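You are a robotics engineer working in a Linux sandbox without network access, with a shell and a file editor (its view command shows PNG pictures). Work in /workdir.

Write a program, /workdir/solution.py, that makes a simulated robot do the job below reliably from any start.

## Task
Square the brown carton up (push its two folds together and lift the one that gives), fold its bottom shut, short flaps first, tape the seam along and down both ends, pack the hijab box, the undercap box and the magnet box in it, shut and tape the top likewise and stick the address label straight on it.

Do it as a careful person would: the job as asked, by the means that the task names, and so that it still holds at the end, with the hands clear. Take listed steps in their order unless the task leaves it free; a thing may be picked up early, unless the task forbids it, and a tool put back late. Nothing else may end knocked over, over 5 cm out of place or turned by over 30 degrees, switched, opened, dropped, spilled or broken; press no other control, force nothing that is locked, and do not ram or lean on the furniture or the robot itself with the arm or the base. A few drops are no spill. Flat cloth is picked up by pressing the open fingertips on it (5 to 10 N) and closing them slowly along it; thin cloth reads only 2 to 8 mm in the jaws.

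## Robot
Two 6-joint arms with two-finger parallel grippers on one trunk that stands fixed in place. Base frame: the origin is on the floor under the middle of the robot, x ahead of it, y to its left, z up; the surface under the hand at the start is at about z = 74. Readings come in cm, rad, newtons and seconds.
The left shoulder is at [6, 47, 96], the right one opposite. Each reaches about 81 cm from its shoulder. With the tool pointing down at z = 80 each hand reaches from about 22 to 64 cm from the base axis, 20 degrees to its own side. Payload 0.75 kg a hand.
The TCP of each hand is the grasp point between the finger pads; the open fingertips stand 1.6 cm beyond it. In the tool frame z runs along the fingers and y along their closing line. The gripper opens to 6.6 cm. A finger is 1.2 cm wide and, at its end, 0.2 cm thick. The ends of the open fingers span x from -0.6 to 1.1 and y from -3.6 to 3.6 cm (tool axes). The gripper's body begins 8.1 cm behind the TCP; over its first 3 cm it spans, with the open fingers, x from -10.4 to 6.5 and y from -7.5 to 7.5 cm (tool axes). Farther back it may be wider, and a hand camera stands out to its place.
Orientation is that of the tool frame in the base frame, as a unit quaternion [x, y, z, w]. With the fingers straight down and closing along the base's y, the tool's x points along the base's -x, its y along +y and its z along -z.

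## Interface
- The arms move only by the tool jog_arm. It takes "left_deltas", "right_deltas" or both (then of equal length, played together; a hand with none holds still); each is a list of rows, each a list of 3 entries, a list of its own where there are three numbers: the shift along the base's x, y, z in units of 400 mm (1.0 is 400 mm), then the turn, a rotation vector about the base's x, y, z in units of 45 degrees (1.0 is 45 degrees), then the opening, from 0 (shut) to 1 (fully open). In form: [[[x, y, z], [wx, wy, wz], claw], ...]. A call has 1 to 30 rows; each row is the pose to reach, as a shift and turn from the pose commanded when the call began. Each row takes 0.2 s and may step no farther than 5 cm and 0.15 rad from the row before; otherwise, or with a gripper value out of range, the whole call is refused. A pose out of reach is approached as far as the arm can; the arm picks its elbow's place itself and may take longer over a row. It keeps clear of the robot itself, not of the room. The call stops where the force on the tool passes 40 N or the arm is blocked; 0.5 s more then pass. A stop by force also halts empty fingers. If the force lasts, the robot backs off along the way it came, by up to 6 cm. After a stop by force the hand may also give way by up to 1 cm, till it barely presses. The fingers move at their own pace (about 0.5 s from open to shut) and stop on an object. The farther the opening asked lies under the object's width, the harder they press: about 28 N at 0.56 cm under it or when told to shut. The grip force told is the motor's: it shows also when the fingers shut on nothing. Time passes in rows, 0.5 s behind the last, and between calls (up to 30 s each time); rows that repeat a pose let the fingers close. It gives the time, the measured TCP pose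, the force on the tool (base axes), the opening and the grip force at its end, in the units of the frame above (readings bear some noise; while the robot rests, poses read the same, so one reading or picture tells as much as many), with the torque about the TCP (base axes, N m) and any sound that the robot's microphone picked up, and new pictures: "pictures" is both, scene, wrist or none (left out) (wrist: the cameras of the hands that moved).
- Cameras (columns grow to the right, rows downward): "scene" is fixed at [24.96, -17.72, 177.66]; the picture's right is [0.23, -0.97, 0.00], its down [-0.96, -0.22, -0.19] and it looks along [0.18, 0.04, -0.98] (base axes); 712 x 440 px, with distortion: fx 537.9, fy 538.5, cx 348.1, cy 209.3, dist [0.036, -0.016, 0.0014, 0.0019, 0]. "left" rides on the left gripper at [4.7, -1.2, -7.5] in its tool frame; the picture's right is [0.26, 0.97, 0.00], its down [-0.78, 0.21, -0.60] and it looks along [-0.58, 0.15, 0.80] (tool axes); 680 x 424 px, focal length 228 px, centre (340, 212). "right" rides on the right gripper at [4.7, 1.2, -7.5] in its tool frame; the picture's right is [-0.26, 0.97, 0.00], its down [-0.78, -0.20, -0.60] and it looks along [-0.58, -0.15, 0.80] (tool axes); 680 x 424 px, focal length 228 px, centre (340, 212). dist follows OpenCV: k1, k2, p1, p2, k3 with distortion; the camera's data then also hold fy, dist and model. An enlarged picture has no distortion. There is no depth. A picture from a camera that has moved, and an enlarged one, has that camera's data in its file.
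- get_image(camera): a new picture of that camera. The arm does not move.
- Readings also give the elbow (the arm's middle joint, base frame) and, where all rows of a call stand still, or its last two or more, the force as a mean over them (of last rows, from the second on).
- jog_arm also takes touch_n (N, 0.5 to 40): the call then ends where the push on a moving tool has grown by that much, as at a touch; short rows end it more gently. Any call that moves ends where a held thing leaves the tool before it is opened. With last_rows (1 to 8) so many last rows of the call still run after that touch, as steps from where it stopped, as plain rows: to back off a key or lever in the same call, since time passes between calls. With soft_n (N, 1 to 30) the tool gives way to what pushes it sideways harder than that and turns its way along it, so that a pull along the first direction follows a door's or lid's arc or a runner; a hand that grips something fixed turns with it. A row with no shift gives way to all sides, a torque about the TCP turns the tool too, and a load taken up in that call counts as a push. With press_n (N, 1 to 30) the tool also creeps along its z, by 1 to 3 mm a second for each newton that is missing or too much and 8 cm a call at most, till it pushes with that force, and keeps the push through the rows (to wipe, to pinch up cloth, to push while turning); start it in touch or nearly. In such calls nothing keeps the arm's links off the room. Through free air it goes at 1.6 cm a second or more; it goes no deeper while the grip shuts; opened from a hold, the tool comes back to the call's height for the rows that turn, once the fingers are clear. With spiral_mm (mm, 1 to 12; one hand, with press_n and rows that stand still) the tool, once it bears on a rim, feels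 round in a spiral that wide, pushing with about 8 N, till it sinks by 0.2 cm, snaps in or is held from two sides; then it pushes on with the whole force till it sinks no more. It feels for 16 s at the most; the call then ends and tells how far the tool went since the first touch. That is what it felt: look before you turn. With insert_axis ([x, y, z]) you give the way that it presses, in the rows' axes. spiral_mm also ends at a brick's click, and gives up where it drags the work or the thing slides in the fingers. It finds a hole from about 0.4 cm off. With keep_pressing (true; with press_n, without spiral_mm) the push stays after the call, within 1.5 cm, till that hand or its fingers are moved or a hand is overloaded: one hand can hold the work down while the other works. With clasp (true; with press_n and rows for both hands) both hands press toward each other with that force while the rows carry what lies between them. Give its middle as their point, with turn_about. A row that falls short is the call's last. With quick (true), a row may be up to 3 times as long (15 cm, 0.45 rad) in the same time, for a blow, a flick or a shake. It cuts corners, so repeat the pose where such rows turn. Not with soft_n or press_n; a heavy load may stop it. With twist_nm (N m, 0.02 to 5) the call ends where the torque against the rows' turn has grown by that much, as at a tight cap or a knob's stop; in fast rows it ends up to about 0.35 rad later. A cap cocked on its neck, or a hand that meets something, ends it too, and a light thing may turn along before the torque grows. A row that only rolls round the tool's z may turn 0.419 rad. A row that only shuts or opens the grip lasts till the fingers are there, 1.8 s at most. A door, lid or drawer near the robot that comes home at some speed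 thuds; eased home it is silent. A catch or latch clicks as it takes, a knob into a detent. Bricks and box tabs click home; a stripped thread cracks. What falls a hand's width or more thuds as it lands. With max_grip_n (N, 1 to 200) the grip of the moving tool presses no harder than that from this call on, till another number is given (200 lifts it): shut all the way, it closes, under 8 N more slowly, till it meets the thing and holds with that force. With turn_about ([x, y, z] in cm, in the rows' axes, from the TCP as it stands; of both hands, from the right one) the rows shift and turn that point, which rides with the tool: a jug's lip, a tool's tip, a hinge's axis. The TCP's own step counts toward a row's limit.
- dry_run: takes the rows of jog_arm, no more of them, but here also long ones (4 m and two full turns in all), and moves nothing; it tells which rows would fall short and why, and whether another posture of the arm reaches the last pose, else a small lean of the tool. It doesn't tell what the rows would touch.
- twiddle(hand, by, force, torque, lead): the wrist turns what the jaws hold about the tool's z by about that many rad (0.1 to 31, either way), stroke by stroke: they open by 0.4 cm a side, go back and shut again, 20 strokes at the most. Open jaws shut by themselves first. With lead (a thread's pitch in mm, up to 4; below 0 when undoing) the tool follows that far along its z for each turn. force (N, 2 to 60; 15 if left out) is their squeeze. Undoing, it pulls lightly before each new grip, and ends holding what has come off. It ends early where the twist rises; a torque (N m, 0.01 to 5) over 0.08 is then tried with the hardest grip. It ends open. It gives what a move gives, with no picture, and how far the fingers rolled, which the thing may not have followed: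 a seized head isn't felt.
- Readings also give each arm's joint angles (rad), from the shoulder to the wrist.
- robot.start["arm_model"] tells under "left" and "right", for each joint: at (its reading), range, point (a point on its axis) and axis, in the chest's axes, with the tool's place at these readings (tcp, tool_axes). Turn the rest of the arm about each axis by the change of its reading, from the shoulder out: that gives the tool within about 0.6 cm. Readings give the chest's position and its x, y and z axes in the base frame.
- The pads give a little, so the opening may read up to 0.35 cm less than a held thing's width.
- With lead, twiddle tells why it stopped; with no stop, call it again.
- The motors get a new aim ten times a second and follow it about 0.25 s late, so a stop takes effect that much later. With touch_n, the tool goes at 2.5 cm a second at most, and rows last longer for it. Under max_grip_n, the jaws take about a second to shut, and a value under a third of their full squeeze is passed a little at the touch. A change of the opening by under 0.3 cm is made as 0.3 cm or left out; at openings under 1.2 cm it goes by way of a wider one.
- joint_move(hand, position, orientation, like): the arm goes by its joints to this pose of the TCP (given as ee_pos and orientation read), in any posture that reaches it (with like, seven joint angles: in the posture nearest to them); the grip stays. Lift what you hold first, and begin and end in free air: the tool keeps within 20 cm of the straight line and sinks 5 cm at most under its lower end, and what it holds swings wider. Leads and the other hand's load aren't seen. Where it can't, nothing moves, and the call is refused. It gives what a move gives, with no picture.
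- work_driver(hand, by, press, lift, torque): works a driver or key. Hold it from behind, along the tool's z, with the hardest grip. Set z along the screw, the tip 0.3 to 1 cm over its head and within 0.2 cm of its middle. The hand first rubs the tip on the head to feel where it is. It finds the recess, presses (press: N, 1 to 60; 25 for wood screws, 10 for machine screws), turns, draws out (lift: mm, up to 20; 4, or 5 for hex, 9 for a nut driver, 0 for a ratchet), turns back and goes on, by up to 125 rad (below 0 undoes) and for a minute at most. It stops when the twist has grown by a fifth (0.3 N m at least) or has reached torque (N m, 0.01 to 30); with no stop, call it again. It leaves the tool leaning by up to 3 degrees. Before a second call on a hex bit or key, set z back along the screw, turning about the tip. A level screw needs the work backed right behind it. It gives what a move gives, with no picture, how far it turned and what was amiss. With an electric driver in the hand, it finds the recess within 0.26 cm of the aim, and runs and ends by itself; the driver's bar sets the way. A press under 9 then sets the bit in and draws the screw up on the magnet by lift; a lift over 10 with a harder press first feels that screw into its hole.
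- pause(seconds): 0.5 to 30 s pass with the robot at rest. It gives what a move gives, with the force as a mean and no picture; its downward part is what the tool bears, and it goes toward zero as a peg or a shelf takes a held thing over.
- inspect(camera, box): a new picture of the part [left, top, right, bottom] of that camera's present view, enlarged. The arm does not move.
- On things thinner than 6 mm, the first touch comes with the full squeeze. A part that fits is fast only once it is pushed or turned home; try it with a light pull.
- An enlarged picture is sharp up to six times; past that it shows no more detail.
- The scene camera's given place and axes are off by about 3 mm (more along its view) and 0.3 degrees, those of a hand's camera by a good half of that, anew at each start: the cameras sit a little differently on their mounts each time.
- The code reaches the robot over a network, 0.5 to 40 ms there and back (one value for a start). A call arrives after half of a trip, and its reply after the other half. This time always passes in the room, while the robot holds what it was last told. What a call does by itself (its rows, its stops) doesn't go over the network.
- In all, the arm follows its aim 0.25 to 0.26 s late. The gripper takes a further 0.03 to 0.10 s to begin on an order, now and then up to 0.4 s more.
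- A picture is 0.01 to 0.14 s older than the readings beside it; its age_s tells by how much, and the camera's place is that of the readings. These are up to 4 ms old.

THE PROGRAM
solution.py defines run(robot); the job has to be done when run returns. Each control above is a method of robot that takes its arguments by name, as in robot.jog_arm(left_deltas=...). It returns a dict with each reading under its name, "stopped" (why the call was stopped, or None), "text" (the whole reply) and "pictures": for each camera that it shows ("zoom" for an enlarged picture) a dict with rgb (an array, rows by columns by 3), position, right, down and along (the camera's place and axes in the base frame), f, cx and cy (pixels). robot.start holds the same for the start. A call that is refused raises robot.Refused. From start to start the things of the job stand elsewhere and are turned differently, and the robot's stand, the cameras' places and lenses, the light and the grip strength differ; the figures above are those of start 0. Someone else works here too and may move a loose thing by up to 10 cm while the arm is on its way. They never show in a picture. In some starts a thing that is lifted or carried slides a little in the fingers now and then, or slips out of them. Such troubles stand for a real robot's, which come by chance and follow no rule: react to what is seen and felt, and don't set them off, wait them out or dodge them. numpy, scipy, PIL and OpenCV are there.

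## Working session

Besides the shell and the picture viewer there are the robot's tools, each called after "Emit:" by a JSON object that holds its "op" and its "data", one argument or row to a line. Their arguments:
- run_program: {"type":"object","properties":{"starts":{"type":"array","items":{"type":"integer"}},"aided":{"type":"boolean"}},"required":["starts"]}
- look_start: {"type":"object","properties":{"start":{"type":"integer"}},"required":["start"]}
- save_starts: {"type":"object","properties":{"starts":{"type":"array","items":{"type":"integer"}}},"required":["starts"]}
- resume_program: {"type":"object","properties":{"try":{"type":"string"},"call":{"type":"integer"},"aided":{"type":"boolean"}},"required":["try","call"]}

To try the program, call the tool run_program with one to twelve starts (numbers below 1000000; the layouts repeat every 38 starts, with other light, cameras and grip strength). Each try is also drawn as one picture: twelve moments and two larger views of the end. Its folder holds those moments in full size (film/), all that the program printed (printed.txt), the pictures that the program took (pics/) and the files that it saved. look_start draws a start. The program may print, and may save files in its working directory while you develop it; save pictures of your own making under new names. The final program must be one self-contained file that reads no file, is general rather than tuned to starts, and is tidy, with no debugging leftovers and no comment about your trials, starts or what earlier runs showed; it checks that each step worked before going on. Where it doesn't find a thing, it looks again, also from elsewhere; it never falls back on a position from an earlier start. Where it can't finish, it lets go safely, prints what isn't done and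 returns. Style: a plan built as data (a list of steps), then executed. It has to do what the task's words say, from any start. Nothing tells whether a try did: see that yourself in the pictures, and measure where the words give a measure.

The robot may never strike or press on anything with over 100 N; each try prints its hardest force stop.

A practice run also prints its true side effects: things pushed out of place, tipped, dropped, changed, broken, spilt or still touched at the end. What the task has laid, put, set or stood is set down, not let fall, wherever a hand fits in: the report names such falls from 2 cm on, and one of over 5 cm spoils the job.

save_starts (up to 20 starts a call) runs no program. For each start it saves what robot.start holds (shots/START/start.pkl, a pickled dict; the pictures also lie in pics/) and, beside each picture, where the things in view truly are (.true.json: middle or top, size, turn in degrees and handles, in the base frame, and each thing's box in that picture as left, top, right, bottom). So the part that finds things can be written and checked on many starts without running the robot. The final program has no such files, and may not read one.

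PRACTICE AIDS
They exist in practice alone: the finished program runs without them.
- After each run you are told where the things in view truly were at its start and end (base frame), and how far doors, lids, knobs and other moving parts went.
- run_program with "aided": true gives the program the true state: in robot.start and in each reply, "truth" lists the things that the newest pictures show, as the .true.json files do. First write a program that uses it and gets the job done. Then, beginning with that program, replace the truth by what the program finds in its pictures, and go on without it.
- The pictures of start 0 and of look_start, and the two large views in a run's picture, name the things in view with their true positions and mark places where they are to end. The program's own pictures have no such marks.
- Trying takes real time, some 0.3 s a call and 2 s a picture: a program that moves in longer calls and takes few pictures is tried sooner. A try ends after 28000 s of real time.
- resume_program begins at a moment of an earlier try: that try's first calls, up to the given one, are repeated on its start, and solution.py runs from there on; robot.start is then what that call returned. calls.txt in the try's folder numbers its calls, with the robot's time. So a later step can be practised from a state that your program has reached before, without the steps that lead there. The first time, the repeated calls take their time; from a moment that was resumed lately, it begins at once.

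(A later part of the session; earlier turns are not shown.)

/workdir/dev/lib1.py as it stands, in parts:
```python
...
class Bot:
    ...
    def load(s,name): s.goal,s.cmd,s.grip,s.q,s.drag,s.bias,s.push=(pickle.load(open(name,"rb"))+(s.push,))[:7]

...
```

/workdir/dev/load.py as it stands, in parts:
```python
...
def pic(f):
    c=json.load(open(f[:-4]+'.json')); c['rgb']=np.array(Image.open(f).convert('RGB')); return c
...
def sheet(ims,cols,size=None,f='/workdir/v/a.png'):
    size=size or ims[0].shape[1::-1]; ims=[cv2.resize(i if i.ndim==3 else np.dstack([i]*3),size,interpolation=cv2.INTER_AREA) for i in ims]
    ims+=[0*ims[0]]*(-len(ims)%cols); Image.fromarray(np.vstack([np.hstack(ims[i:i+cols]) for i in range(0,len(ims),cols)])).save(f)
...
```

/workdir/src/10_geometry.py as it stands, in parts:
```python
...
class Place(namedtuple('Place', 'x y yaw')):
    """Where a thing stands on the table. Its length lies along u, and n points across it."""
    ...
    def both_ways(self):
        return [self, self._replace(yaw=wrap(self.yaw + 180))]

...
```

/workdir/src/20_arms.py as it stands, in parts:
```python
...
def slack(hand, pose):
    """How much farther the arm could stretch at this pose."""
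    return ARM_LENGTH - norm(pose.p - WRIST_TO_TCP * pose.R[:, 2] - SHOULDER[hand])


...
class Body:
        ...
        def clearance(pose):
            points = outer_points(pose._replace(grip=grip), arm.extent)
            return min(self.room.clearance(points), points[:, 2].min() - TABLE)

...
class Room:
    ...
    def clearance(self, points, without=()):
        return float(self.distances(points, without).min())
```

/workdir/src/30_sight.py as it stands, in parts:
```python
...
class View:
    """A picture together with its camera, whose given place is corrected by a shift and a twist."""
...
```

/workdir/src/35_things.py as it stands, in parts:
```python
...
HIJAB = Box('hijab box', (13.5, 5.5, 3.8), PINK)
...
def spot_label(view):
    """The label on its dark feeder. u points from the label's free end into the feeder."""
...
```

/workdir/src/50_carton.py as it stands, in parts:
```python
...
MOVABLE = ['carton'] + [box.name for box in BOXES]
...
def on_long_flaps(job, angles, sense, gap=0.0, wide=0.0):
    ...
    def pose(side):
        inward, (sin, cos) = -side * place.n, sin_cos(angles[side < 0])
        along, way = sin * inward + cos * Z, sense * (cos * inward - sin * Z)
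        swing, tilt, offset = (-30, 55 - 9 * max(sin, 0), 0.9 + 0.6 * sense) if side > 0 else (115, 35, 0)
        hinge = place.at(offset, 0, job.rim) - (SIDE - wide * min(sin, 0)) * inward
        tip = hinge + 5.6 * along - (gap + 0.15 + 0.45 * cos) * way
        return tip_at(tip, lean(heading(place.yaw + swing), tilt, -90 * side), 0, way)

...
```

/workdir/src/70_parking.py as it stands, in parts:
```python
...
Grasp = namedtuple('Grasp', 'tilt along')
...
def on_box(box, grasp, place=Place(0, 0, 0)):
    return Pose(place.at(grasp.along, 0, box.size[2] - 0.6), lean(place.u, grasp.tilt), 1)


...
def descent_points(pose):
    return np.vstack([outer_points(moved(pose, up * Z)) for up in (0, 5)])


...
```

```bash
cd /workdir; sed -i 's/sin_cos(angles\[side < 0\])/sin_cos(angles[int(side < 0)])/' src/50_carton.py; ./lg 130_start5 | head -30; ./lg 130_start6 | head -50; cat src/30_sight.py src/35_things.py
```

```text
/workdir/runs/130_start5
>> 0 find the things call 0 t=0
   flat [53.8 -12.4 -135] TRUE None
>> 1 move the boxes out of the way call 73 t=123
   look_closely hijab box [34 13.1 87.2] exp [34.2 11.7 85.4] TRUE ([34 11.6 75.9] -94 0)
   hold_now slid [-0.4 -0 -0] [0 2.6 -0] open 5.43
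>> 2 square the carton up call 101 t=165
   flat [54.1 -12.7 -135] TRUE None
   flat [54.7 -13.6 -141.1] TRUE None
   flat [53.8 -12.3 -135] TRUE None
   flat [54.9 -13.8 -140.5] TRUE None
   flat [53.8 -12.5 -135] TRUE None
   flat [55.2 -13.3 -140.7] TRUE None
   flat None TRUE None
   flat [53.6 -11.5 -135] TRUE None
   flat [54.8 -13.8 -140.4] TRUE None
   flat [54.5 -13.2 -135] TRUE None
   flat [54.8 -13.7 -140.7] TRUE None
   flat [54 -12.6 -135] TRUE None
   flat [55 -13.5 -139.4] TRUE None
XX call 133 Trouble(the flat carton does not slide into place) slide_flat_carton:1522 < square_up:1595
   flat [54 -12.6 -135] TRUE None
   flat [55.1 -13.2 -140.8] TRUE None
   flat [53.8 -12.5 -135] TRUE None
   flat [55 -13.6 -139.8] TRUE None
   flat [53.8 -12.3 -135] TRUE None
   flat [54.9 -13.8 -140.6] TRUE None
   flat [53.8 -12.3 -135] TRUE None
   flat [55.3 -13.2 -139.7] TRUE None
   flat [53.8 -12.3 -135] TRUE None
/workdir/runs/130_start6
>> 0 find the things call 0 t=0
   flat [44.1 -18.1 -94.7] TRUE [44.1 -18.1 -94]
>> 1 move the boxes out of the way call 53 t=91
   look_closely hijab box [41.5 1.1 -0.8] exp [41.5 1.3 0.3] TRUE ([41.7 1.1 75.9] 2 0)
   hold_now slid [-0.4 0 0.1] [0 -0.6 0] open 5.41
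   look_closely undercap box None exp [34.9 8.8 -173.8] TRUE ([35.5 -1.7 75.7] -5 0)
XX call 79 Trouble(the undercap box is no longer where it was) take_box:2307 < make_room:2398
   look_closely undercap box [35.6 -1.5 172.8] exp [35.3 -1.4 175.2] TRUE ([35.5 -1.7 75.7] -5 0)
   hold_now slid [0.1 0 0.1] [0 1.4 -0] open 4.84
>> 2 square the carton up call 110 t=196
   flat [44 -18.4 -94.1] TRUE [44.1 -18.1 -94]
   flat [44 -18.3 -93.6] TRUE [44.1 -18.1 -94]
   flat [40.8 -17.3 -97.2] TRUE [40.9 -17.2 -96]
   flat [40.7 -17.3 -96.7] TRUE [40.9 -17.2 -96]
   flat [40.5 -17.3 -97.5] TRUE [40.6 -17.1 -97]
   flat [40.5 -17.1 -96.6] TRUE [40.6 -17.1 -97]
   flat [40.3 -17.1 -97.7] TRUE [40.3 -16.9 -97]
   flat [39.8 -17 -95.7] TRUE [40.3 -16.9 -97]
   flat [40.1 -17.1 -97.7] TRUE [40.2 -16.9 -97]
   flat [40 -16.9 -97] TRUE [40.2 -16.9 -97]
   flat [40.1 -17 -97.6] TRUE [40.2 -16.9 -97]
   flat [40 -16.9 -97.2] TRUE [40.2 -16.9 -97]
XX call 158 Trouble(the flat carton does not slide into place) slide_flat_carton:1522 < square_up:1595
   flat [40.1 -17.1 -97.6] TRUE [40.2 -16.9 -97]
   flat [40 -16.9 -96.9] TRUE [40.2 -16.9 -97]
   flat [40.1 -17.2 -98.1] TRUE [40.1 -16.9 -97]
   flat [39.9 -17 -97.2] TRUE [40.1 -16.9 -97]
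   flat [40 -16.9 -97.8] TRUE [40.1 -16.9 -97]
   flat [39.9 -16.8 -97.6] TRUE [40.1 -16.9 -97]
   flat [40 -16.9 -97.9] TRUE [40.1 -16.9 -97]
   flat [39.9 -16.7 -97.5] TRUE [40.1 -16.9 -97]
   flat [40 -17.2 -98.1] TRUE [40.1 -16.9 -97]
   flat [39.9 -17 -97.5] TRUE [40.1 -16.9 -97]
   flat [40.1 -17.2 -97.8] TRUE [40.1 -17 -97]
   flat [39.9 -17 -98] TRUE [40.1 -17 -97]
XX call 208 Trouble(the flat carton does not slide into place) slide_flat_carton:1522 < square_up:1595
   flat [40.1 -17.2 -97.8] TRUE [40.1 -17 -97]
   flat [40.1 -16.9 -97] TRUE [40.1 -17 -97]
   flat [40 -16.9 -97.8] TRUE [40.1 -16.9 -97]
   flat [39.9 -16.8 -97.4] TRUE [40.1 -16.9 -97]
   flat [40 -17.2 -97.8] TRUE [40 -17 -97]
   flat [39.9 -16.8 -97.8] TRUE [40 -17 -97]
   flat [39.9 -17 -98.1] TRUE [40 -17 -97]
   flat [39.9 -16.8 -97.7] TRUE [40 -17 -97]
   flat [39.9 -17.1 -97.8] TRUE [40 -17 -97]
   flat [39.7 -16.9 -97.6] TRUE [40 -17 -97]
   flat [40 -17 -98.5] TRUE [40.1 -16.9 -97]
   flat [40 -16.8 -98] TRUE [40.1 -16.9 -97]
XX call 258 Trouble(the flat carton does not slide into place) slide_flat_carton:1522 < square_up:1595
# --------------------------------------------------------------------------------------------
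# Pictures
# --------------------------------------------------------------------------------------------

# A tint is (log red/green, log blue/green). Pictures are balanced to give wood and card this one.
WOOD_TINT = vec(0.20, -0.29)

# Hue is the bearing of the tint, depth its length, and light the log brightness over the wood's.
# Pale colours burn out to white in a bright picture.
Colour = namedtuple('Colour', 'hue spread depth light pale', defaults=(False,))
WOOD = Colour(-55, 20, (0.17, 0.75), (-1.0, 0.5))
BARE_TABLE = Colour(-55, 17, (0.17, 0.56), (-0.75, 0.45))
PINK = Colour(0, 27, (0.11, 0.70), (-1.2, 1.0), pale=True)
GREEN = Colour(-118, 35, (0.09, 0.70), (-1.0, 0.8))
BLUE = Colour(122, 35, (0.15, 1.00), (-1.0, 0.8))
RED = Colour(-3, 22, (0.33, 2.50), (-0.9, 0.8))
DEEP_RED = Colour(-7, 18, (0.55, 2.50), (-2.4, 0.8))
GREY = Colour(0, 360, (-1.0, 0.19), (-3.0, 0.3))
WHITE = Colour(0, 360, (-1.0, 0.16), (0.27, 2.0))

EDGE_BINS = 16


def between(values, low, high, soft):
    """1 well inside the range, 0 well outside it, and a ramp of that width at its ends."""
    return np.clip(np.minimum(values - low, high - values) / soft + 0.5, 0, 1)


class View:
    """A picture together with its camera, whose given place is corrected by a shift and a twist."""

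    def __init__(self, picture, shift=ZERO, twist=ZERO, balance=None):
        self.eye = vec(*picture['position']) + shift
        self.axes = np.array([picture[axis] for axis in ('right', 'down', 'along')]) @ matrix(twist).T
        self.focal = vec(picture['f'], picture.get('fy') or picture['f'])
        self.centre = vec(picture['cx'], picture['cy'])
        self.lens = picture.get('dist')
        self.rgb = np.asarray(picture['rgb'])
        self.size = vec(*self.rgb.shape[1::-1])
        self.log = np.log(cv2.GaussianBlur(self.rgb.astype(np.float32), (0, 0), 0.8) + 4)
        tint = self.log[..., [0, 2]] - self.log[..., 1:2]
        light = self.log.mean(axis=2)
        self.balance = balance or self._wood(tint, light)
        tint = tint + (WOOD_TINT - self.balance[0]).astype(np.float32)
        self.hue = np.degrees(np.arctan2(tint[..., 1], tint[..., 0]))
        self.depth = np.hypot(tint[..., 0], tint[..., 1])
        self.light = light - self.balance[1]

    @staticmethod
    def _wood(tint, light):
        wood = (np.abs(tint - WOOD_TINT).max(axis=2) < 0.17) & (light > 4.2)
        if wood.mean() < 0.03:
            return WOOD_TINT, 4.9
        return np.median(tint[wood], axis=0), float(np.median(light[wood]))

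    def seen_from(self, origin, axes):
        """The same view in other axes, which have that origin on the table under the robot."""
        view = copy.copy(self)
        view.eye, view.axes = (self.eye - origin) @ axes + TABLE * Z, self.axes @ axes
        return view

    def project(self, points):
        seen = (np.asarray(points) - self.eye) @ self.axes.T
        depth = np.maximum(seen[..., 2], 1e-3)
        x, y = seen[..., 0] / depth, seen[..., 1] / depth
        if self.lens is not None:
            k1, k2, p1, p2, k3 = self.lens
            r2 = np.minimum(x * x + y * y, 1.5)
            gain = 1 + r2 * (k1 + r2 * (k2 + r2 * k3))
            x, y = (x * gain + 2 * p1 * x * y + p2 * (r2 + 2 * x * x),
                    y * gain + 2 * p2 * x * y + p1 * (r2 + 2 * y * y))
        return np.stack([x, y], axis=-1) * self.focal + self.centre

    def scale(self, point):
        """Pixels to the cm at a point."""
        return self.focal[0] / max((point - self.eye) @ self.axes[2], 3.0)

    def inside(self, pixels):
        return ((pixels >= 0) & (pixels <= self.size - 1)).all(axis=-1)

    def sample(self, image, points, outside=0.0):
        pixels = self.project(points)
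        values = ndimage.map_coordinates(image, [pixels[..., 1], pixels[..., 0]], order=1)
        return np.where(self.inside(pixels), values, outside)

    def likeness(self, colour):
        """How well each pixel has that colour, from 0 to 1."""
        like = (between(wrap(self.hue - colour.hue), -colour.spread, colour.spread, 10)
                * between(self.depth, *colour.depth, 0.05)
                * between(self.light, *colour.light, 0.12))
        if colour.pale:
            red, green, blue = np.moveaxis(np.exp(self.log) - 4, 2, 0)
            burnt = between(red, 247, 300, 6) * between(blue - green, -22, 30, 8)
            like = np.maximum(like, burnt)
        return like.astype(np.float32)

    def robot(self):
        """The dark grey pixels, which may be the robot hiding something."""
        return ((self.light < -0.4) & (self.depth < 0.2) | (self.light < -1.3)).astype(np.float32)

    def share(self, colour, points):
        """The share of these points that show that colour, of those that can be seen.

        Also gives the share that can be seen.
        """
        seen = self.sample(self.robot(), points, outside=1.0) < 0.3
        like = self.sample(self.likeness(colour), points) > 0.5
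        return (like & seen).sum() / max(seen.sum(), 1), seen.mean()


def grid(along, across, up, step=0.5):
    """Points that fill a level rectangle."""
    a, b = np.meshgrid(*(np.linspace(low, high, 1 + max(1, round((high - low) / step)))
                         for low, high in (along, across)), indexing='ij')
    return np.stack([a, b, np.full(a.shape, float(up))], axis=-1)


def plate(start, end, reach):
    """The four corners of a face that reaches out from the line between two points."""
    return np.array([start, end, np.add(end, reach), np.add(start, reach)], float)


def slab(along, across, up):
    return plate((along[0], across[0], up), (along[1], across[0], up), (across[1] - across[0]) * Y)


def sides(face, drop):
    return [plate(a, b, -drop * Z) for a, b in zip(face, np.roll(face, -1, axis=0))]


def cuboid(size, foot=0.0):
    length, width, height = size
    top = slab((-length / 2, length / 2), (-width / 2, width / 2), foot + height)
    return [top] + sides(top, height)


def ring(centre, radius):
    return np.array([centre + radius * heading(angle) for angle in range(0, 360, 15)])


def hidden(points, eye, faces):
    """Which points lie behind one of the four-cornered faces."""
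    rays = eye - points
    rays = rays / np.linalg.norm(rays, axis=-1, keepdims=True)
    behind = np.zeros(points.shape[:-1], bool)
    for face in faces:
        if len(face) == 4:
            a, b = face[1] - face[0], face[3] - face[0]
            a, b, across = np.linalg.inv(np.column_stack([a, b, unit(np.cross(a, b))]))
            way = (face[0] - points) @ across / (rays @ across + 1e-9)
            hit = points + way[..., None] * rays - face[0]
            behind |= (way > 0.5) & (np.abs(hit @ a - 0.5) < 0.5) & (np.abs(hit @ b - 0.5) < 0.5)
    return behind


def outline(faces, eye, count=320):
    """Points along the edges of the faces that the eye sees, and the edges' directions there."""
    edges = [(a, b) for face in faces for a, b in zip(face, np.roll(face, -1, axis=0))]
    edges = list({tuple(np.round(a + b, 1)): (a, b) for a, b in edges if norm(b - a) > 0}.values())
    step = sum(norm(b - a) for a, b in edges) / count
    points, directions = [], []
    for a, b in edges:
        number = max(1, round(norm(b - a) / step))
        points += [a + (b - a) * (i + 0.5) / number for i in range(number)]
        directions += [unit(b - a)] * number
    points, directions = np.array(points), np.array(directions)
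    seen = ~hidden(points, eye, faces)
    return points[seen], directions[seen]


class Edges:
    """The edges in a view, sorted by direction, for fitting shapes to them.

    With a colour, only the rim of what has that colour counts.
    """

    def __init__(self, view, colour=None):
        self.view = view
        image, level = (view.likeness(colour)[..., None], 0.05) if colour else (view.log, 0.012)
        gy, gx = (ndimage.gaussian_filter(image, (1, 1, 0), order=order)
                  for order in ((1, 0, 0), (0, 1, 0)))
        xx, xy, yy = (cv2.GaussianBlur((a * b).mean(axis=2), (0, 0), 1.0)
                      for a, b in ((gx, gx), (gx, gy), (gy, gy)))
        maps = []
        for index in range(EDGE_BINS):
            sin, cos = sin_cos(index * 180 / EDGE_BINS)
            along = np.maximum(cos * cos * xx + 2 * sin * cos * xy + sin * sin * yy, 0)
            strength = np.maximum(np.sqrt(np.maximum(xx + yy - along, 0)) - 2 * np.sqrt(along), 0)
            maps.append(strength / (strength + level))
        self.maps = {0: np.array(maps)}

    def without_robot(self):
        self.maps = {0: self.maps[0] * (1 - cv2.dilate(self.view.robot(), np.ones((7, 7))))}
        return self

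    def _widened(self, pixels):
        if pixels not in self.maps:
            kernel = np.ones((2 * pixels + 1,) * 2, np.uint8)
            self.maps[pixels] = np.array([
                cv2.GaussianBlur(cv2.dilate(image, kernel), (0, 0), pixels / 2)
                for image in self.maps[0]])
        return self.maps[pixels]

    def _strengths(self, points, directions, shifts, slack):
        way = self.view.project(points + 0.1 * directions) - self.view.project(points)
        bins = np.round(np.arctan2(way[:, 1], way[:, 0]) / np.pi * EDGE_BINS).astype(int)
        pixels = np.round(self.view.project(points + shifts[:, None])).astype(int)
        inside = self.view.inside(pixels)
        pixels[~inside] = 0
        return self._widened(slack)[bins % EDGE_BINS, pixels[..., 1], pixels[..., 0]] * inside

    def match(self, points, directions, shifts=ZERO[None], slack=0):
        """The mean edge strength along an outline, for each of its shifts."""
        return self._strengths(points, directions, shifts, slack).mean(axis=1)

    def score(self, faces, place, slack=1):
        points, directions = outline(faces, place.local(self.view.eye))
        return float(self.match(place.world(points), directions @ place.axes.T, slack=slack)[0])

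    def evidence(self, faces, place):
        """The length of the edges that a shape explains, less that of those it claims in vain."""
        points, directions = outline(faces, place.local(self.view.eye), 1200)
        points, scale = place.world(points), self.view.scale(place.at())
        found = self._strengths(points, directions @ place.axes.T, ZERO[None], round(0.15 * scale))[0]
        pixels = self.view.project(points)
        neighbours = spatial.cKDTree(pixels).query_ball_point(pixels, 0.5 * scale, return_length=True)
        return float(((found - 0.35) * self.view.inside(pixels) / neighbours).sum())

    def _search(self, faces, guess, reach, swing, step, keep):
        points, directions = outline(faces, guess.local(self.view.eye), 160 if keep > 1 else 400)
        turn_step = math.degrees(step / np.hypot(points[:, 0], points[:, 1]).max())
        offsets, turns = (np.arange(-round(span / each), round(span / each) + 1) * each
                          for span, each in ((reach, step), (swing, turn_step)))
        shifts = np.array([(a, b, 0) for a in offsets for b in offsets])
        slack = int(0.55 * step * self.view.scale(guess.at()))
        places = [guess._replace(yaw=guess.yaw + angle) for angle in turns]
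        scores = np.array([self.match(p.world(points), directions @ p.axes.T, shifts, slack)
                           for p in places]).reshape(len(turns), len(offsets), len(offsets))
        peaks = np.argwhere(scores == ndimage.maximum_filter(scores, 3))
        peaks = sorted(map(tuple, peaks), key=lambda peak: -scores[peak])[:keep]
        return [Place(guess.x + offsets[a], guess.y + offsets[b], places[t].yaw)
                for t, a, b in peaks], turn_step

    def fit(self, faces, guess, reach, swing):
        """The best place for a shape within reach of a guess, and how well it fits there."""
        first = max(0.4, reach / 22)
        places, first_turn = self._search(faces, guess, reach, swing, first, keep=6)
        found = []
        for place in places:
            step, turn_step = first, first_turn
            while step > 0.07:
                (place,), turn_step = self._search(faces, place, 1.2 * step,
                                                   1.2 * turn_step * (swing > 0), step / 2.5, 1)
                step /= 2.5
            found.append((self.score(faces, place), place))
        score, place = max(found)
        return place, score


# --------------------------------------------------------------------------------------------
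# The things of the job
# --------------------------------------------------------------------------------------------

Box = namedtuple('Box', 'name size colour')
HIJAB = Box('hijab box', (13.5, 5.5, 3.8), PINK)
UNDERCAP = Box('undercap box', (10.0, 5.0, 3.4), GREEN)
MAGNET = Box('magnet box', (6.5, 4.5, 2.6), BLUE)
BOXES = (HIJAB, UNDERCAP, MAGNET)

LABEL_SIZE = (11.4, 7.6)
FEEDER_HEIGHT = 7.5

# The carton's place is the middle of the wall that it lies on, or else of its footprint.
LENGTH, WIDTH, HEIGHT, FLAP = 22.0, 15.0, 10.1, 7.6
END, SIDE = 11.3, 7.7
TUBE = HEIGHT / 2 + FLAP
BANDS = ((-TUBE, -HEIGHT / 2), (-HEIGHT / 2, HEIGHT / 2), (HEIGHT / 2, TUBE))

# The height of the long flaps' hinges as the carton stands on its open top flaps or on its bottom.
BOTTOM_UP, UPRIGHT = 17.65, 10.45

# How far each upper flap is folded in from upright, and how far the walls are out of square.
Flaps = namedtuple('Flaps', 'near right far left shear', defaults=(0,))
OPEN, SHORT_FOLDED = Flaps(0, 0, 0, 0), Flaps(0, 85, 0, 85)
AJAR, SHUT = Flaps(50, 85, 50, 85), Flaps(90, 90, 90, 90)

# The tape gun lies on its side, its length along u.
GUN_MIDDLE = 2.9
GUN_ROLL = vec(3.9, 0.7, 0)
GUN_ROLLER = vec(14.2, -5.0, GUN_MIDDLE)


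def flat_carton():
    folds = (-LENGTH / 2, WIDTH - LENGTH / 2, LENGTH / 2 + WIDTH)
    return [slab(along, across, 0.9 + 0.2 * (along[0] > 0))
            for along in zip(folds, folds[1:]) for across in BANDS]


def lying_carton(angle):
    """The carton on a long wall, with its short walls raised by that angle."""
    sin, cos = sin_cos(angle)
    side = (WIDTH + 0.2) * vec(cos, 0, sin)
    left, right = vec(0.1 - END, 0, 0.2), vec(END - 0.1, 0, 0.2)
    folds = (left, right, right + side, left + side, left)
    return [plate(a + low * Y, b + low * Y, (high - low) * Y)
            for a, b in zip(folds, folds[1:]) for low, high in BANDS]


def standing_carton(rim, flaps):
    sin, cos = sin_cos(flaps.shear)
    hinges = slab((-END, END), (-SIDE, SIDE), rim) @ np.array([X, vec(sin, cos, 0), Z])
    faces = sides(hinges, HEIGHT)
    if rim == BOTTOM_UP:
        faces += sides(hinges - HEIGHT * Z, FLAP)
    if flaps == SHUT:
        return faces + [hinges]
    for a, b, angle, drop in zip(hinges, np.roll(hinges, -1, axis=0), flaps, (0, 0.35, 0, 0.35)):
        (sin, cos), slot = sin_cos(angle), 0.5 * unit(b - a)
        if not drop or min(flaps.near, flaps.far) < 80:
            reach = FLAP * (sin * np.cross(Z, unit(b - a)) + cos * Z)
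            faces.append(plate(a + slot - drop * Z, b - slot - drop * Z, reach))
    return faces


def lying_gun():
    """The outline of the gun's red parts, the handle and the hub."""
    handle = slab((-15.3, -2.3), (-2.9, -0.7), GUN_MIDDLE + 0.9)
    return [handle, ring(GUN_ROLL + (GUN_MIDDLE + 2.6) * Z, 3.6)]


def label_face(up):
    length, width = LABEL_SIZE
    return [slab((-length / 2, length / 2), (-width / 2, width / 2), up)]


def blobs(view, colour, up, area, region=((20, 78), (-72, 55))):
    """The places of the largest patches of a colour at a height, of about that area or less."""
    points = grid(*region, TABLE + up)
    mask = ndimage.binary_closing(view.sample(view.likeness(colour), points) > 0.5, iterations=2)
    labels, count = ndimage.label(ndimage.binary_opening(mask, iterations=2))
    patches = [points[labels == index + 1][:, :2] for index in range(count)]
    patches = [p for p in patches if 0.25 * area < len(p) / 4 < 3.2 * area]
    return [Place(*p.mean(axis=0), bearing(np.linalg.eigh(np.cov(p.T))[1][:, 1]))
            for p in sorted(patches, key=len, reverse=True)[:4]]


def box_top(box, foot=0.0):
    length, width, height = box.size
    return grid((0.4 - length / 2, length / 2 - 0.4), (0.4 - width / 2, width / 2 - 0.4),
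                foot + height, 0.3)


def fit_box(view, box, guess, reach, swing, foot=0.0):
    """The place of a box near a guess and how sure that is, or None if it is not there."""
    place, score = Edges(view, box.colour).fit(cuboid(box.size, foot), guess, reach, swing)
    like, seen = view.share(box.colour, place.world(box_top(box, foot)))
    return (place, score * like) if like > 0.7 and seen > 0.25 and score > 0.25 else None


def spot_box(view, box):
    length, width, height = box.size
    fits = [fit_box(view, box, guess, 3, 90)
            for guess in blobs(view, box.colour, height, length * width, ((22, 70), (-45, 48)))]
    fits = [fit for fit in fits if fit]
    return max(fits, key=lambda fit: fit[1])[0] if fits else None


def fit_flat_carton(view, guess, reach, swing):
    place, score = Edges(view).fit(flat_carton(), guess, reach, swing)
    return place if score > 0.38 else None


def fit_lying_carton(view, guess, reach, angles):
    """The place of the lying carton and the angle of its short walls, or None."""
    edges, angle, place = Edges(view), angles[len(angles) // 2], guess
    for _ in range(3):
        place, _ = edges.fit(lying_carton(angle), place, reach, 3 * reach)
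        options = [(place.shifted(share * WIDTH * (sin_cos(angle)[1] - sin_cos(other)[1])), other)
                   for other in angles for share in (0, 0.5, 1)]
        place, angle = max(options, key=lambda option: edges.evidence(lying_carton(option[1]), option[0]))
        reach = 1
    return (place, angle) if edges.evidence(lying_carton(angle), place) > 18 else None


def fit_standing_carton(view, rim, guess, expected, reach):
    """The place of the standing carton and the angles of its flaps, or None."""
    edges = Edges(view)

    def merit(flaps, place):
        surprise = sum(min(abs(a - b) / 10, 4) for a, b in zip(flaps[:4], expected))
        return edges.evidence(standing_carton(rim, flaps), place) - surprise

    def fit(flaps, place, reach):
        place, _ = edges.fit(standing_carton(rim, flaps), place, reach, 2.5 * reach)
        return merit(flaps, place), place, flaps

    loose = rim == BOTTOM_UP and expected.left < 45
    _, place, flaps = max(fit(expected._replace(shear=shear), guess, reach)
                          for shear in ((-24, -16, -8, 0, 8, 16, 24) if loose else (0,)))
    for name in () if expected == SHUT else ('near', 'far', 'right', 'left'):
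        options = [flaps] + [flaps._replace(**{name: angle}) for angle in range(-90, 91, 6)]
        flaps = max(options, key=lambda option: merit(option, place))
    evidence, place, flaps = fit(flaps, place, 1)
    return (place, flaps) if evidence > 26 else None


def fit_gun(view, guess, reach, swing):
    place, score = Edges(view, RED).fit(lying_gun(), guess, reach, swing)
    return place if score > 0.38 else None


def spot_gun(view):
    """The gun wherever it lies on the robot's right, and whichever way it is turned."""
    edges = Edges(view, RED)
    fits = [edges.fit(lying_gun(), patch, 11, 180)
            for patch in blobs(view, RED, 2 * GUN_MIDDLE, 40, ((22, 72), (-78, 5)))]
    place, score = max(fits, key=lambda fit: fit[1], default=(None, 0))
    return place._replace(yaw=wrap(place.yaw)) if score > 0.5 else None


def spot_label(view):
    """The label on its dark feeder. u points from the label's free end into the feeder."""
    fits = []
    for guess in blobs(view, WHITE, FEEDER_HEIGHT, np.prod(LABEL_SIZE), ((42, 80), (-5, 45))):
        place, score = Edges(view, WHITE).fit(label_face(FEEDER_HEIGHT), guess, 3, 90)
        for end in place.both_ways():
            rim = np.vstack([grid((-2, 8), across, FEEDER_HEIGHT).reshape(-1, 3)
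                             for across in ((-5.6, -4.6), (4.6, 5.6))])
            dark = (view.sample(view.likeness(GREY), end.world(rim)) > 0.5).mean()
            if score > 0.5 and dark > 0.6 and abs(end.yaw) < 90:
                fits.append((score * dark, end))
    return max(fits)[1] if fits else None
```

View /workdir/runs/130_start6/film.png

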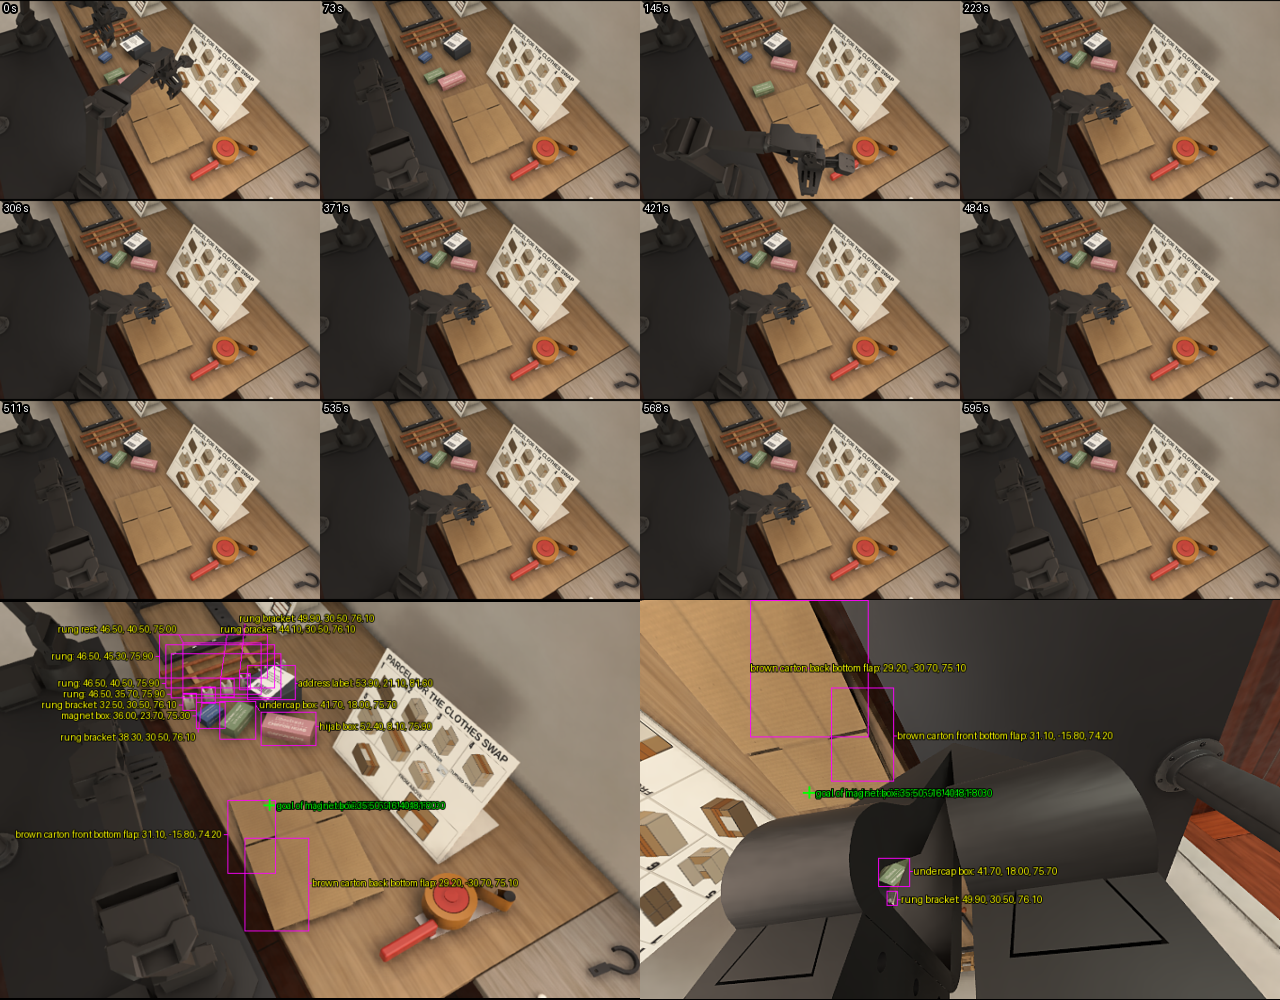

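```bash
cd /workdir; cat src/70_parking.py src/75_boxes.py; cat dev/layouts.py | head -20
```

```text
# --------------------------------------------------------------------------------------------
# Making room: the boxes wait where they are out of the way and can be taken to be packed
# --------------------------------------------------------------------------------------------

# How far the fingers are tilted along the box, and how far along it they hold it.
Grasp = namedtuple('Grasp', 'tilt along')
SPREAD = 34


def on_box(box, grasp, place=Place(0, 0, 0)):
    return Pose(place.at(grasp.along, 0, box.size[2] - 0.6), lean(place.u, grasp.tilt), 1)


def packing_grasp(box):
    """The grasp that keeps the hand's camera inside the wall when the box lies across the carton."""
    return Grasp(22, min(3.0, box.size[0] / 2 - 3.2))


def descent_points(pose):
    return np.vstack([outer_points(moved(pose, up * Z)) for up in (0, 5)])


def can_reach(job, pose, without, spare=0.4):
    """Whether the left hand can come down to a pose."""
    if slack('left', pose) < 3.5:
        return False
    points = descent_points(pose)
    return (job.room.clearance(points, without) > spare and points[:, 2].min() > TABLE + 0.2
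            and best_posture('left', [moved(pose, 6 * Z), pose])[1] > -0.03)


def possible_grasps(job, box, place, without):
    """The grasps that take a box from a place, each with the way round that it goes with."""
    far = box.size[0] / 2 - 2.2
    for spare, tilt, along, way in itertools.product((1.0, 0.4), (0, 15, -15, 28, -28, 40), (0, -far, far),
                                                     place.both_ways()):
        if can_reach(job, on_box(box, Grasp(tilt, along), way), without, spare):
            yield Grasp(tilt, along), way


def footprint(box):
    length, width, _ = box.size
    return grid((-length / 2, length / 2), (-width / 2, width / 2), 1, 1.4).reshape(-1, 3)


def drag_plan(job, box):
    """The shut fingers' pose on a box and a shift that brings it to where it can be grasped, or None."""
    start = job.boxes[box]
    home = bearing(SHOULDER['left'] - start.at())
    for length, turned in itertools.product((4, 7, 10, 13), (0, 30, -30, 60, -60, 90, -90, 130, -130)):
        shift = length * heading(home + turned)
        end = Place(*(start.at() + shift)[:2], start.yaw)
        swept = np.vstack([start.toward(end, share).world(footprint(box)) for share in (0.3, 0.6, 1)])
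        if (job.room.clearance(swept, [box.name]) < 0.6 or job.room.elbow_room(swept).min() < 0.5
                or not any(possible_grasps(job, box, end, [box.name]))):
            continue
        for tilt, roll, swing in itertools.product((20, 35, 48), (0, 90, -90), (0, 20, -20)):
            pose = tip_at(start.at(up=box.size[2]), lean(-heading(home + swing), tilt, roll), 0)
            if all(can_reach(job, moved(pose, share * shift), [box.name]) for share in (0, 0.5, 1)):
                return pose, shift
    return None


def open_carton(place):
    return Block(place, 2 * END, 2 * (SIDE + FLAP * sin_cos(SPREAD)[0]), UPRIGHT + FLAP)


def needed_points(job):
    """The low points that the carton and the hands take up until the boxes are packed."""
    points = [standing_points(job, job.standing)]
    if job.rim != UPRIGHT:
        points.append(flipping_points(job, job.flipping))
    if job.rim is None:
        slide = [job.carton.toward(job.squaring, share) for share in np.linspace(0, 1, 6)]
        points += [squaring_points(job, job.squaring)] + [flat_points(place) for place in slide]
    points = np.vstack(points)
    return points[points[:, 2] < TABLE + 4.8]


class Spots:
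    """The places where a box could wait if it were the only one: its own first, then the roomiest."""

    def __init__(self, job, box):
        room, needed = job.room, spatial.cKDTree(needed_points(job)[:, :2])
        hold = on_box(box, packing_grasp(box))
        self.body, self.hand = Place(0, 0, 0).world(footprint(box)), descent_points(hold)
        self.places = np.array(job.boxes[box].both_ways() + list(itertools.product(
            np.arange(26.5, 58), np.arange(6, 42), range(0, 360, 15))))
        self.spare = np.full(len(self.places), 1.0)
        self._need(4.0, [hold.p - WRIST_TO_TCP * hold.R[:, 2]],
                   lambda wrists: ARM_LENGTH - np.linalg.norm(wrists - SHOULDER['left'], axis=-1))
        self._need(0.5, self.body, room.elbow_room)
        self._need(0.7, self.body, partial(room.distances, without=MOVABLE))
        self._need(1.0, self.body, lambda points: needed.query(points[..., :2])[0])
        self._need(1.0, self.hand, partial(block_distance, open_carton(job.standing)))
        self._need(0.5, self.hand, partial(room.distances, without=MOVABLE))
        own = (self.places[:, :2] == job.boxes[box][:2]).all(axis=1)
        away = np.linalg.norm(self.places[:, :2] - job.standing[:2], axis=1)
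        self.places = self.places[np.argsort(-(9 * own + self.spare + away / 100))]

    def _world(self, points):
        (x, y, z), (middle_x, middle_y, yaw) = np.transpose(points), self.places.T[..., None]
        sin, cos = np.sin(np.radians(yaw)), np.cos(np.radians(yaw))
        return np.stack(np.broadcast_arrays(middle_x + x * cos - y * sin, middle_y + x * sin + y * cos, z),
                        axis=-1)

    def _need(self, least, points, distance):
        spare = np.minimum(self.spare, distance(self._world(points)).min(axis=1) - least)
        self.places, self.spare = self.places[spare > 0], spare[spare > 0]

    def clear_of(self, beside, under_hand):
        """Those that keep the box clear of some blocks, and the hand that takes it of others."""
        good = np.ones(len(self.places), bool)
        for blocks, points, least in ((beside, self.body, 1.2), (under_hand, self.hand, 0.7)):
            for block in blocks:
                good &= block_distance(block, self._world(points)).min(axis=1) > least
        return [Place(*place) for place in self.places[good]]


def parking_plan(job, spots, settled):
    """Moves that bring all boxes to spots where none blocks the hand's way to another, or None.

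    settled holds the pose from which each box that already has its spot will be taken.
    """
    for box in [box for box in spots if box not in settled]:
        start, tried, order = job.boxes[box], [], BOXES.index(box)
        grasps = list(itertools.islice(possible_grasps(job, box, start, [box.name]), 6))
        hands = np.vstack([descent_points(settled[other]) for other in BOXES[:order] if other in settled]
                          + [ZERO])
        for goal in spots[box].clear_of(
                [job.room.blocks[other.name] for other in job.boxes if other != box],
                [job.room.blocks[other.name] for other in BOXES[order:] if other in settled]):
            stays, hold = goal.near(start, 0.01, 0.01), on_box(box, packing_grasp(box), goal)
            if len(tried) == 16 or not (stays or grasps):
                break
            if (any(goal.near(place, 2.5, 25) for place in tried)
                    or block_distance(Block(goal, *box.size), hands).min() < 0.7
                    or best_posture('left', [moved(hold, 6 * Z), hold])[1] < 0.05):
                continue
            moves = ((box, grasp, way, end) for grasp, way in grasps for end in goal.both_ways()
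                     if can_reach(job, on_box(box, grasp, end), [box.name]))
            moves = [] if stays else list(itertools.islice(moves, 1))
            if stays or moves:
                tried.append(goal)
                note_box(job, box, goal)
                rest = parking_plan(job, spots, {**settled, box: hold})
                note_box(job, box, start)
                if rest is not None:
                    return moves + rest
    return [] if len(settled) == len(spots) else None
# --------------------------------------------------------------------------------------------
# Moving and packing the boxes
# --------------------------------------------------------------------------------------------

BOX_WEIGHT, BOX_GRIP = 1.0, 20
FLOOR = 0.35


def holds_box(job, box):
    return abs(job.left.opening - box.size[1] + 0.1) < 0.45


def look_closely(job, box, place):
    """The box's place as the left hand's camera sees it, if it is still about there."""
    seen = fit_box(job.wrist_view(job.left), box, place, 2, 18)
    return seen[0] if seen and seen[0].near(place, 1.6, 15) else None


def take_box(job, box, grasp, place):
    """Picks a box up. Gives the TCP's pose in the box's axes."""
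    body, arm, pose = job.body, job.left, on_box(box, grasp, place)
    body.reach(arm, moved(pose, 7 * Z), pose)
    body.shift(arm, -2.5 * Z)
    body.settle(arm)
    place = look_closely(job, box, place)
    if not place:
        body.shift(arm, 5 * Z)
        raise Trouble(f'the {box.name} is no longer where it was')
    pose = on_box(box, grasp, place)
    body.go(arm, moved(pose, 3 * Z), speed=1)
    body.settle(arm)
    body.go(arm, pose, speed=1)
    if arm.lag()[2] < -0.9:
        body.shift(arm, 7 * Z)
        raise Trouble(f'the fingers do not get round the {box.name}')
    body.go(arm, Pose(grip=0), hold=7, max_grip_n=BOX_GRIP)
    hold = Pose(place.local(arm.pose.p) * (1, 0, 1), on_box(box, grasp).R)
    corners = np.vstack(cuboid(box.size)[1:])
    arm.carry(-hold.p @ hold.R, BOX_WEIGHT, (box.size[2] / 2 * Z - hold.p) @ hold.R, (corners - hold.p) @ hold.R)
    del job.room.blocks[box.name]
    job.held = box, hold, place
    body.shift(arm, 7 * Z, speed=1.2, may_stop=True)
    if not holds_box(job, box):
        raise Trouble(f'the {box.name} does not come up')
    return hold


def hold_now(job, box, hold):
    """The TCP's pose in the axes of the held box, which may have slid between the fingers."""
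    if not holds_box(job, box):
        raise Trouble(f'the {box.name} has slipped out of the fingers')
    return job.seen_hold(job.left, hold, cuboid(box.size), box.colour, 1.5, 20) or hold


def holding_at(hold, base, axes):
    """The pose that gives the held box these axes, with the middle of its base at a point."""
    return Pose(base + axes @ hold.p, axes @ hold.R)


def let_go(job):
    job.left.empty()
    job.held = None
    job.body.go(job.left, job.left.pose, Pose(grip=1), hold=4)


def set_box_down(job, box, hold, goal):
    body, arm = job.body, job.left
    pose = holding_at(hold, goal.at(), goal.axes)
    body.reach(arm, moved(pose, 7 * Z), pose)
    pose = holding_at(hold_now(job, box, hold), goal.at(), goal.axes)
    body.go(arm, moved(pose, 5 * Z))
    body.settle(arm)
    body.go(arm, moved(pose, -0.5 * Z), speed=1)
    let_go(job)
    note_box(job, box, goal)
    body.shift(arm, 8 * Z, speed=2)


def drag_box(job, box, pose, shift):
    body, arm = job.body, job.left
    body.reach(arm, moved(pose, 6 * Z), pose, moved(pose, shift))
    body.go(arm, moved(pose, 3 * Z))
    body.settle(arm)
    if look_closely(job, box, job.boxes[box]):
        body.go(arm, pose, pose._replace(push=-5 * Z), speed=1)
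        body.go(arm, moved(pose, shift)._replace(push=-5 * Z + 2 * unit(shift)), speed=0.8)
    body.go(arm, Pose(push=ZERO), Pose(arm.goal.p + 7 * Z), speed=2)


def choose_parking(job, boxes):
    """Chooses the places for the work on the carton. Gives the moves of boxes that they call for."""
    standing = [job.standing] if job.rim else standing_places(job)
    flipping = [job.flipping] if job.rim == UPRIGHT else flipping_places(job)
    for job.flipping, job.standing in itertools.product(flipping, standing):
        moves = parking_plan(job, {box: Spots(job, box) for box in boxes}, {})
        if moves is not None:
            return moves
    raise Trouble('there is no room for the boxes beside the carton')


def boxes_stayed(job):
    """Looks for the boxes, and tells whether they are where they were left."""
    noted = dict(job.boxes)
    find_boxes(job)
    return all(job.boxes[box].near(place, 2, 20) for box, place in noted.items())


def make_room(job):
    """Brings the boxes out of the way of the work on the carton, and within reach to be packed."""
    find_boxes(job)
    for _ in range(7):
        stuck = [box for box, place in job.boxes.items()
                 if not any(possible_grasps(job, box, place, MOVABLE[1:]))]
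        drags = [(box, *drag) for box in stuck for drag in [drag_plan(job, box)] if drag]
        moves = [] if drags else choose_parking(job, [box for box in job.boxes if box not in stuck])
        if drags:
            drag_box(job, *drags[0])
        for box, grasp, start, goal in moves:
            set_box_down(job, box, take_box(job, box, grasp, start), goal)
        if (not (moves or drags) or boxes_stayed(job)) and not stuck:
            return
    raise Trouble('a box is out of reach')


def keep_room(job):
    if not boxes_stayed(job):
        make_room(job)


def packing_path(job, box, hold, level):
    """The held box's way down into the middle of the carton, where it lies across it.

    The hand leans as far as it must to reach, so that the box lands on its near lower edge.
    """
    place, half = job.carton, box.size[1] / 2

    def pose(way, up):
        for angle in range(0, 41):
            axes = turn(-place.n, angle) @ way.axes
            edge = place.at(-half + 0.22 * min(max(angle - 17, 0), up * 3), 0, level + up)
            leaning = holding_at(hold, edge + half * turn(-place.n, angle) @ place.u, axes)
            if slack('left', leaning) > 3.6:
                break
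        return leaning

    paths = [[pose(way, up) for up in np.linspace(20 - level, 0, 9)]
             for way in place._replace(yaw=place.yaw - 90).both_ways()]
    paths.sort(key=lambda path: abs(path[-1].R[:, 2] @ place.u))
    return max(paths, key=lambda path: min(-0.02, best_posture('left', path)[1]))


def pack(job, box):
    """Lays a box across the middle of the carton, on the boxes that are in it."""
    body, arm, grasp = job.body, job.left, packing_grasp(box)
    level = FLOOR + sum(other.size[2] for other in BOXES if other not in job.boxes)
    shift_carton(job, job.standing, 2.5, 7)
    for _ in range(2):
        find_box(job, box)
        ways = [way for way in job.boxes[box].both_ways()
                if can_reach(job, on_box(box, grasp, way), [box.name], 0.1)]
        if ways:
            break
        make_room(job)
    else:
        raise Trouble(f'the hand cannot take the {box.name} to pack it')
    hold = take_box(job, box, grasp, ways[0])
    body.reach(arm, *packing_path(job, box, hold, level))
    confirm_carton(job)
    path = packing_path(job, box, hold_now(job, box, hold), level)
    body.go(arm, *path[:3], speed=1.5)
    body.settle(arm, times=2)
    body.go(arm, *path[3:], moved(path[-1], -0.4 * Z), speed=0.8)
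    let_go(job)
    body.go(arm, *path[-2::-1], speed=1.5)
    across = job.carton._replace(yaw=job.carton.yaw + 90)
    seen, _ = job.find(f'{box.name} in the carton', lambda view: fit_box(view, box, across, 3, 15, level),
                       across.at(up=level), 12)
    log('   packed', rnd(job.carton.local(seen.at())), round(seen.yaw - across.yaw))
    del job.boxes[box]
import json,glob,pickle,numpy as np,cv2,math
def things(s):
    o={}
    for f in sorted(glob.glob(f'/workdir/shots/{s}/pics/*.true.json')):
        for t in json.load(open(f))['things']:
            o[(t['name'],tuple(t.get('centre',t.get('top'))))]=t
    return list(o.values())
def get(s,n):
    for t in things(s):
        if t['name']==n: return t
if __name__=='__main__':
    k=2.1; W,H=int(125*k),int(75*k)
    im=np.full((H*7,W*6,3),255,np.uint8)
    names=set()
    for s in range(38):
        ox,oy=(s%6)*W,(s//6)*H
        P=lambda x,y:(int(ox+(55-y)*k),int(oy+(88-x)*k))
        cv2.rectangle(im,(ox,oy),(ox+W,oy+H),(0,0,0),1); cv2.putText(im,str(s),(ox+3,oy+12),0,.45,(0,0,0))
        cv2.line(im,P(26,55),P(26,-70),(200,200,200)); cv2.line(im,P(20,0),P(80,0),(220,220,220))
        for t in things(s):
```

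```bash
cd /workdir; ls runs/130_start6 runs/130_start6/pics | head -60; sed -n '50,85p' runs/130_start6/calls.txt | cut -c1-150
```

```text
runs/130_start6:
calls.txt
film
film.png
log.txt
pics
printed.txt
solution.py
state_s0.pkl
state_s1.pkl
state_s2.pkl

runs/130_start6/pics:
000_left.json
000_left.png
000_right.json
000_right.png
000_scene.json
000_scene.png
002_scene.json
002_scene.png
008_zoom.json
008_zoom.png
011_zoom.json
011_zoom.png
015_zoom.json
015_zoom.png
021_zoom.json
021_zoom.png
025_zoom.json
025_zoom.png
030_zoom.json
030_zoom.png
033_zoom.json
033_zoom.png
037_zoom.json
037_zoom.png
044_zoom.json
044_zoom.png
051_zoom.json
051_zoom.png
053_scene.json
053_scene.png
056_scene.json
056_scene.png
058_scene.json
058_scene.png
060_scene.json
060_scene.png
061_scene.json
061_scene.png
062_scene.json
062_scene.png
064_scene.json
064_scene.png
066_scene.json
066_scene.png
067_scene.json
067_scene.png
069_scene.json
50 85.9 s get_image
51 86.4 s get_image
52 90.7 s jog_arm
53 90.7 s get_image
54 94.8 s jog_arm
55 94.8 s get_image
56 95.6 s get_image
57 98.0 s jog_arm
58 98.0 s get_image
59 112.4 s jog_arm
60 113.1 s jog_arm
61 113.8 s jog_arm
62 113.8 s get_image
63 115.1 s jog_arm
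64 115.9 s jog_arm
65 117.0 s jog_arm
66 119.7 s jog_arm
67 121.5 s jog_arm
68 123.5 s jog_arm
69 123.5 s get_image
70 124.6 s jog_arm
71 125.3 s jog_arm
72 127.0 s jog_arm
73 129.0 s jog_arm
74 130.3 s jog_arm
75 134.7 s jog_arm
76 135.4 s jog_arm
77 136.1 s jog_arm
78 136.1 s get_image
79 137.5 s jog_arm
80 138.6 s jog_arm
81 140.1 s jog_arm
82 144.8 s jog_arm
83 144.8 s get_image
84 145.7 s get_image
85 147.9 s jog_arm
```

```bash
cd /workdir; cat > dev/t63.py <<'E'
from load import *
import re
class U(pickle.Unpickler):
    def persistent_load(s,n): return globals()[n]
calls,job=U(open('/workdir/runs/130_start6/state_s1.pkl','rb')).load()
print(job.label,job.room.blocks['feeder'])
ims=[]
for f in sorted(glob.glob('/workdir/runs/130_start6/pics/*.png')):
    n=int(f.split('/')[-1][:3])
    if 'scene' in f and n<130:
        v=View(pic(f),*job.camera_error); print(f[-13:],spot_label(v))
    if 60<n<90 and 'left' in f: ims.append(v.rgb*0 if 0 else pic(f)['rgb'])
sheet(ims,2)
box=HIJAB; goal=Place(52.4,8.1,-44)
for g in goal.both_ways():
  for tilt in (0,15,-15,28,-28,40):
    p=on_box(box,Grasp(tilt,0),g); print(g,tilt,round(job.room.clearance(descent_points(p),MOVABLE),1),round(slack('left',p),1))
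E
cd dev; python t63.py
```

```text
Place(x=np.float64(53.94084507042253), y=np.float64(21.285915492957745), yaw=np.float64(23.87869562519981)) Block(place=Place(x=np.float64(56.31829686513278), y=np.float64(22.338399679931122), yaw=np.float64(23.87869562519981)), length=12, width=12, height=7.5)
000_scene.png Place(x=np.float64(51.395714285714284), y=np.float64(20.821428571428573), yaw=np.float64(8.810899628983634))
002_scene.png Place(x=np.float64(51.395714285714284), y=np.float64(20.821428571428573), yaw=np.float64(8.810899628983634))
053_scene.png Place(x=np.float64(53.940677966101696), y=np.float64(21.274011299435028), yaw=np.float64(23.70748727088653))
056_scene.png Place(x=np.float64(53.940677966101696), y=np.float64(21.274011299435028), yaw=np.float64(23.70748727088653))
058_scene.png Place(x=np.float64(53.94084507042253), y=np.float64(21.285915492957745), yaw=np.float64(23.87869562519981))
060_scene.png Place(x=np.float64(53.879820224719104), y=np.float64(21.339280898876403), yaw=np.float64(23.927098117214683))
061_scene.png Place(x=np.float64(53.879820224719104), y=np.float64(21.339280898876403), yaw=np.float64(23.927098117214683))
062_scene.png Place(x=np.float64(53.84782022471911), y=np.float64(21.339280898876403), yaw=np.float64(23.927098117214683))
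064_scene.png Place(x=np.float64(53.940677966101696), y=np.float64(21.274011299435028), yaw=np.float64(23.70748727088653))
066_scene.png Place(x=np.float64(53.815661971830984), y=np.float64(21.26338028169014), yaw=np.float64(23.753796076264337))
067_scene.png Place(x=np.float64(53.81284507042253), y=np.float64(21.285915492957745), yaw=np.float64(23.87869562519981))
069_scene.png Place(x=np.float64(53.940677966101696), y=np.float64(21.274011299435028), yaw=np.float64(23.70748727088653))
099_scene.png Place(x=np.float64(53.94084507042253), y=np.float64(21.285915492957745), yaw=np.float64(23.87869562519981))
100_scene.png Place(x=np.float64(53.879820224719104), y=np.float64(21.339280898876403), yaw=np.float64(23.927098117214683))
102_scene.png Place(x=np.float64(53.940677966101696), y=np.float64(21.274011299435028), yaw=np.float64(23.70748727088653))
125_scene.png Place(x=np.float64(53.94084507042253), y=np.float64(21.285915492957745), yaw=np.float64(23.87869562519981))
127_scene.png Place(x=np.float64(53.94084507042253), y=np.float64(21.285915492957745), yaw=np.float64(23.87869562519981))
129_scene.png Place(x=np.float64(53.940677966101696), y=np.float64(21.274011299435028), yaw=np.float64(23.70748727088653))
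Place(x=52.4, y=8.1, yaw=-44) 0 0.7 0.0
Place(x=52.4, y=8.1, yaw=-44) 15 -0.3 5.2
Place(x=52.4, y=8.1, yaw=-44) -15 0.2 -5.1
Place(x=52.4, y=8.1, yaw=-44) 28 -0.9 9.4
Place(x=52.4, y=8.1, yaw=-44) -28 0.0 -9.3
Place(x=52.4, y=8.1, yaw=-44) 40 -0.7 12.7
Place(x=52.4, y=8.1, yaw=136.0) 0 0.7 0.0
Place(x=52.4, y=8.1, yaw=136.0) 15 2.0 -5.1
Place(x=52.4, y=8.1, yaw=136.0) -15 -0.3 5.2
Place(x=52.4, y=8.1, yaw=136.0) 28 0.0 -9.3
Place(x=52.4, y=8.1, yaw=136.0) -28 -0.9 9.4
Place(x=52.4, y=8.1, yaw=136.0) 40 0.0 -12.9
```

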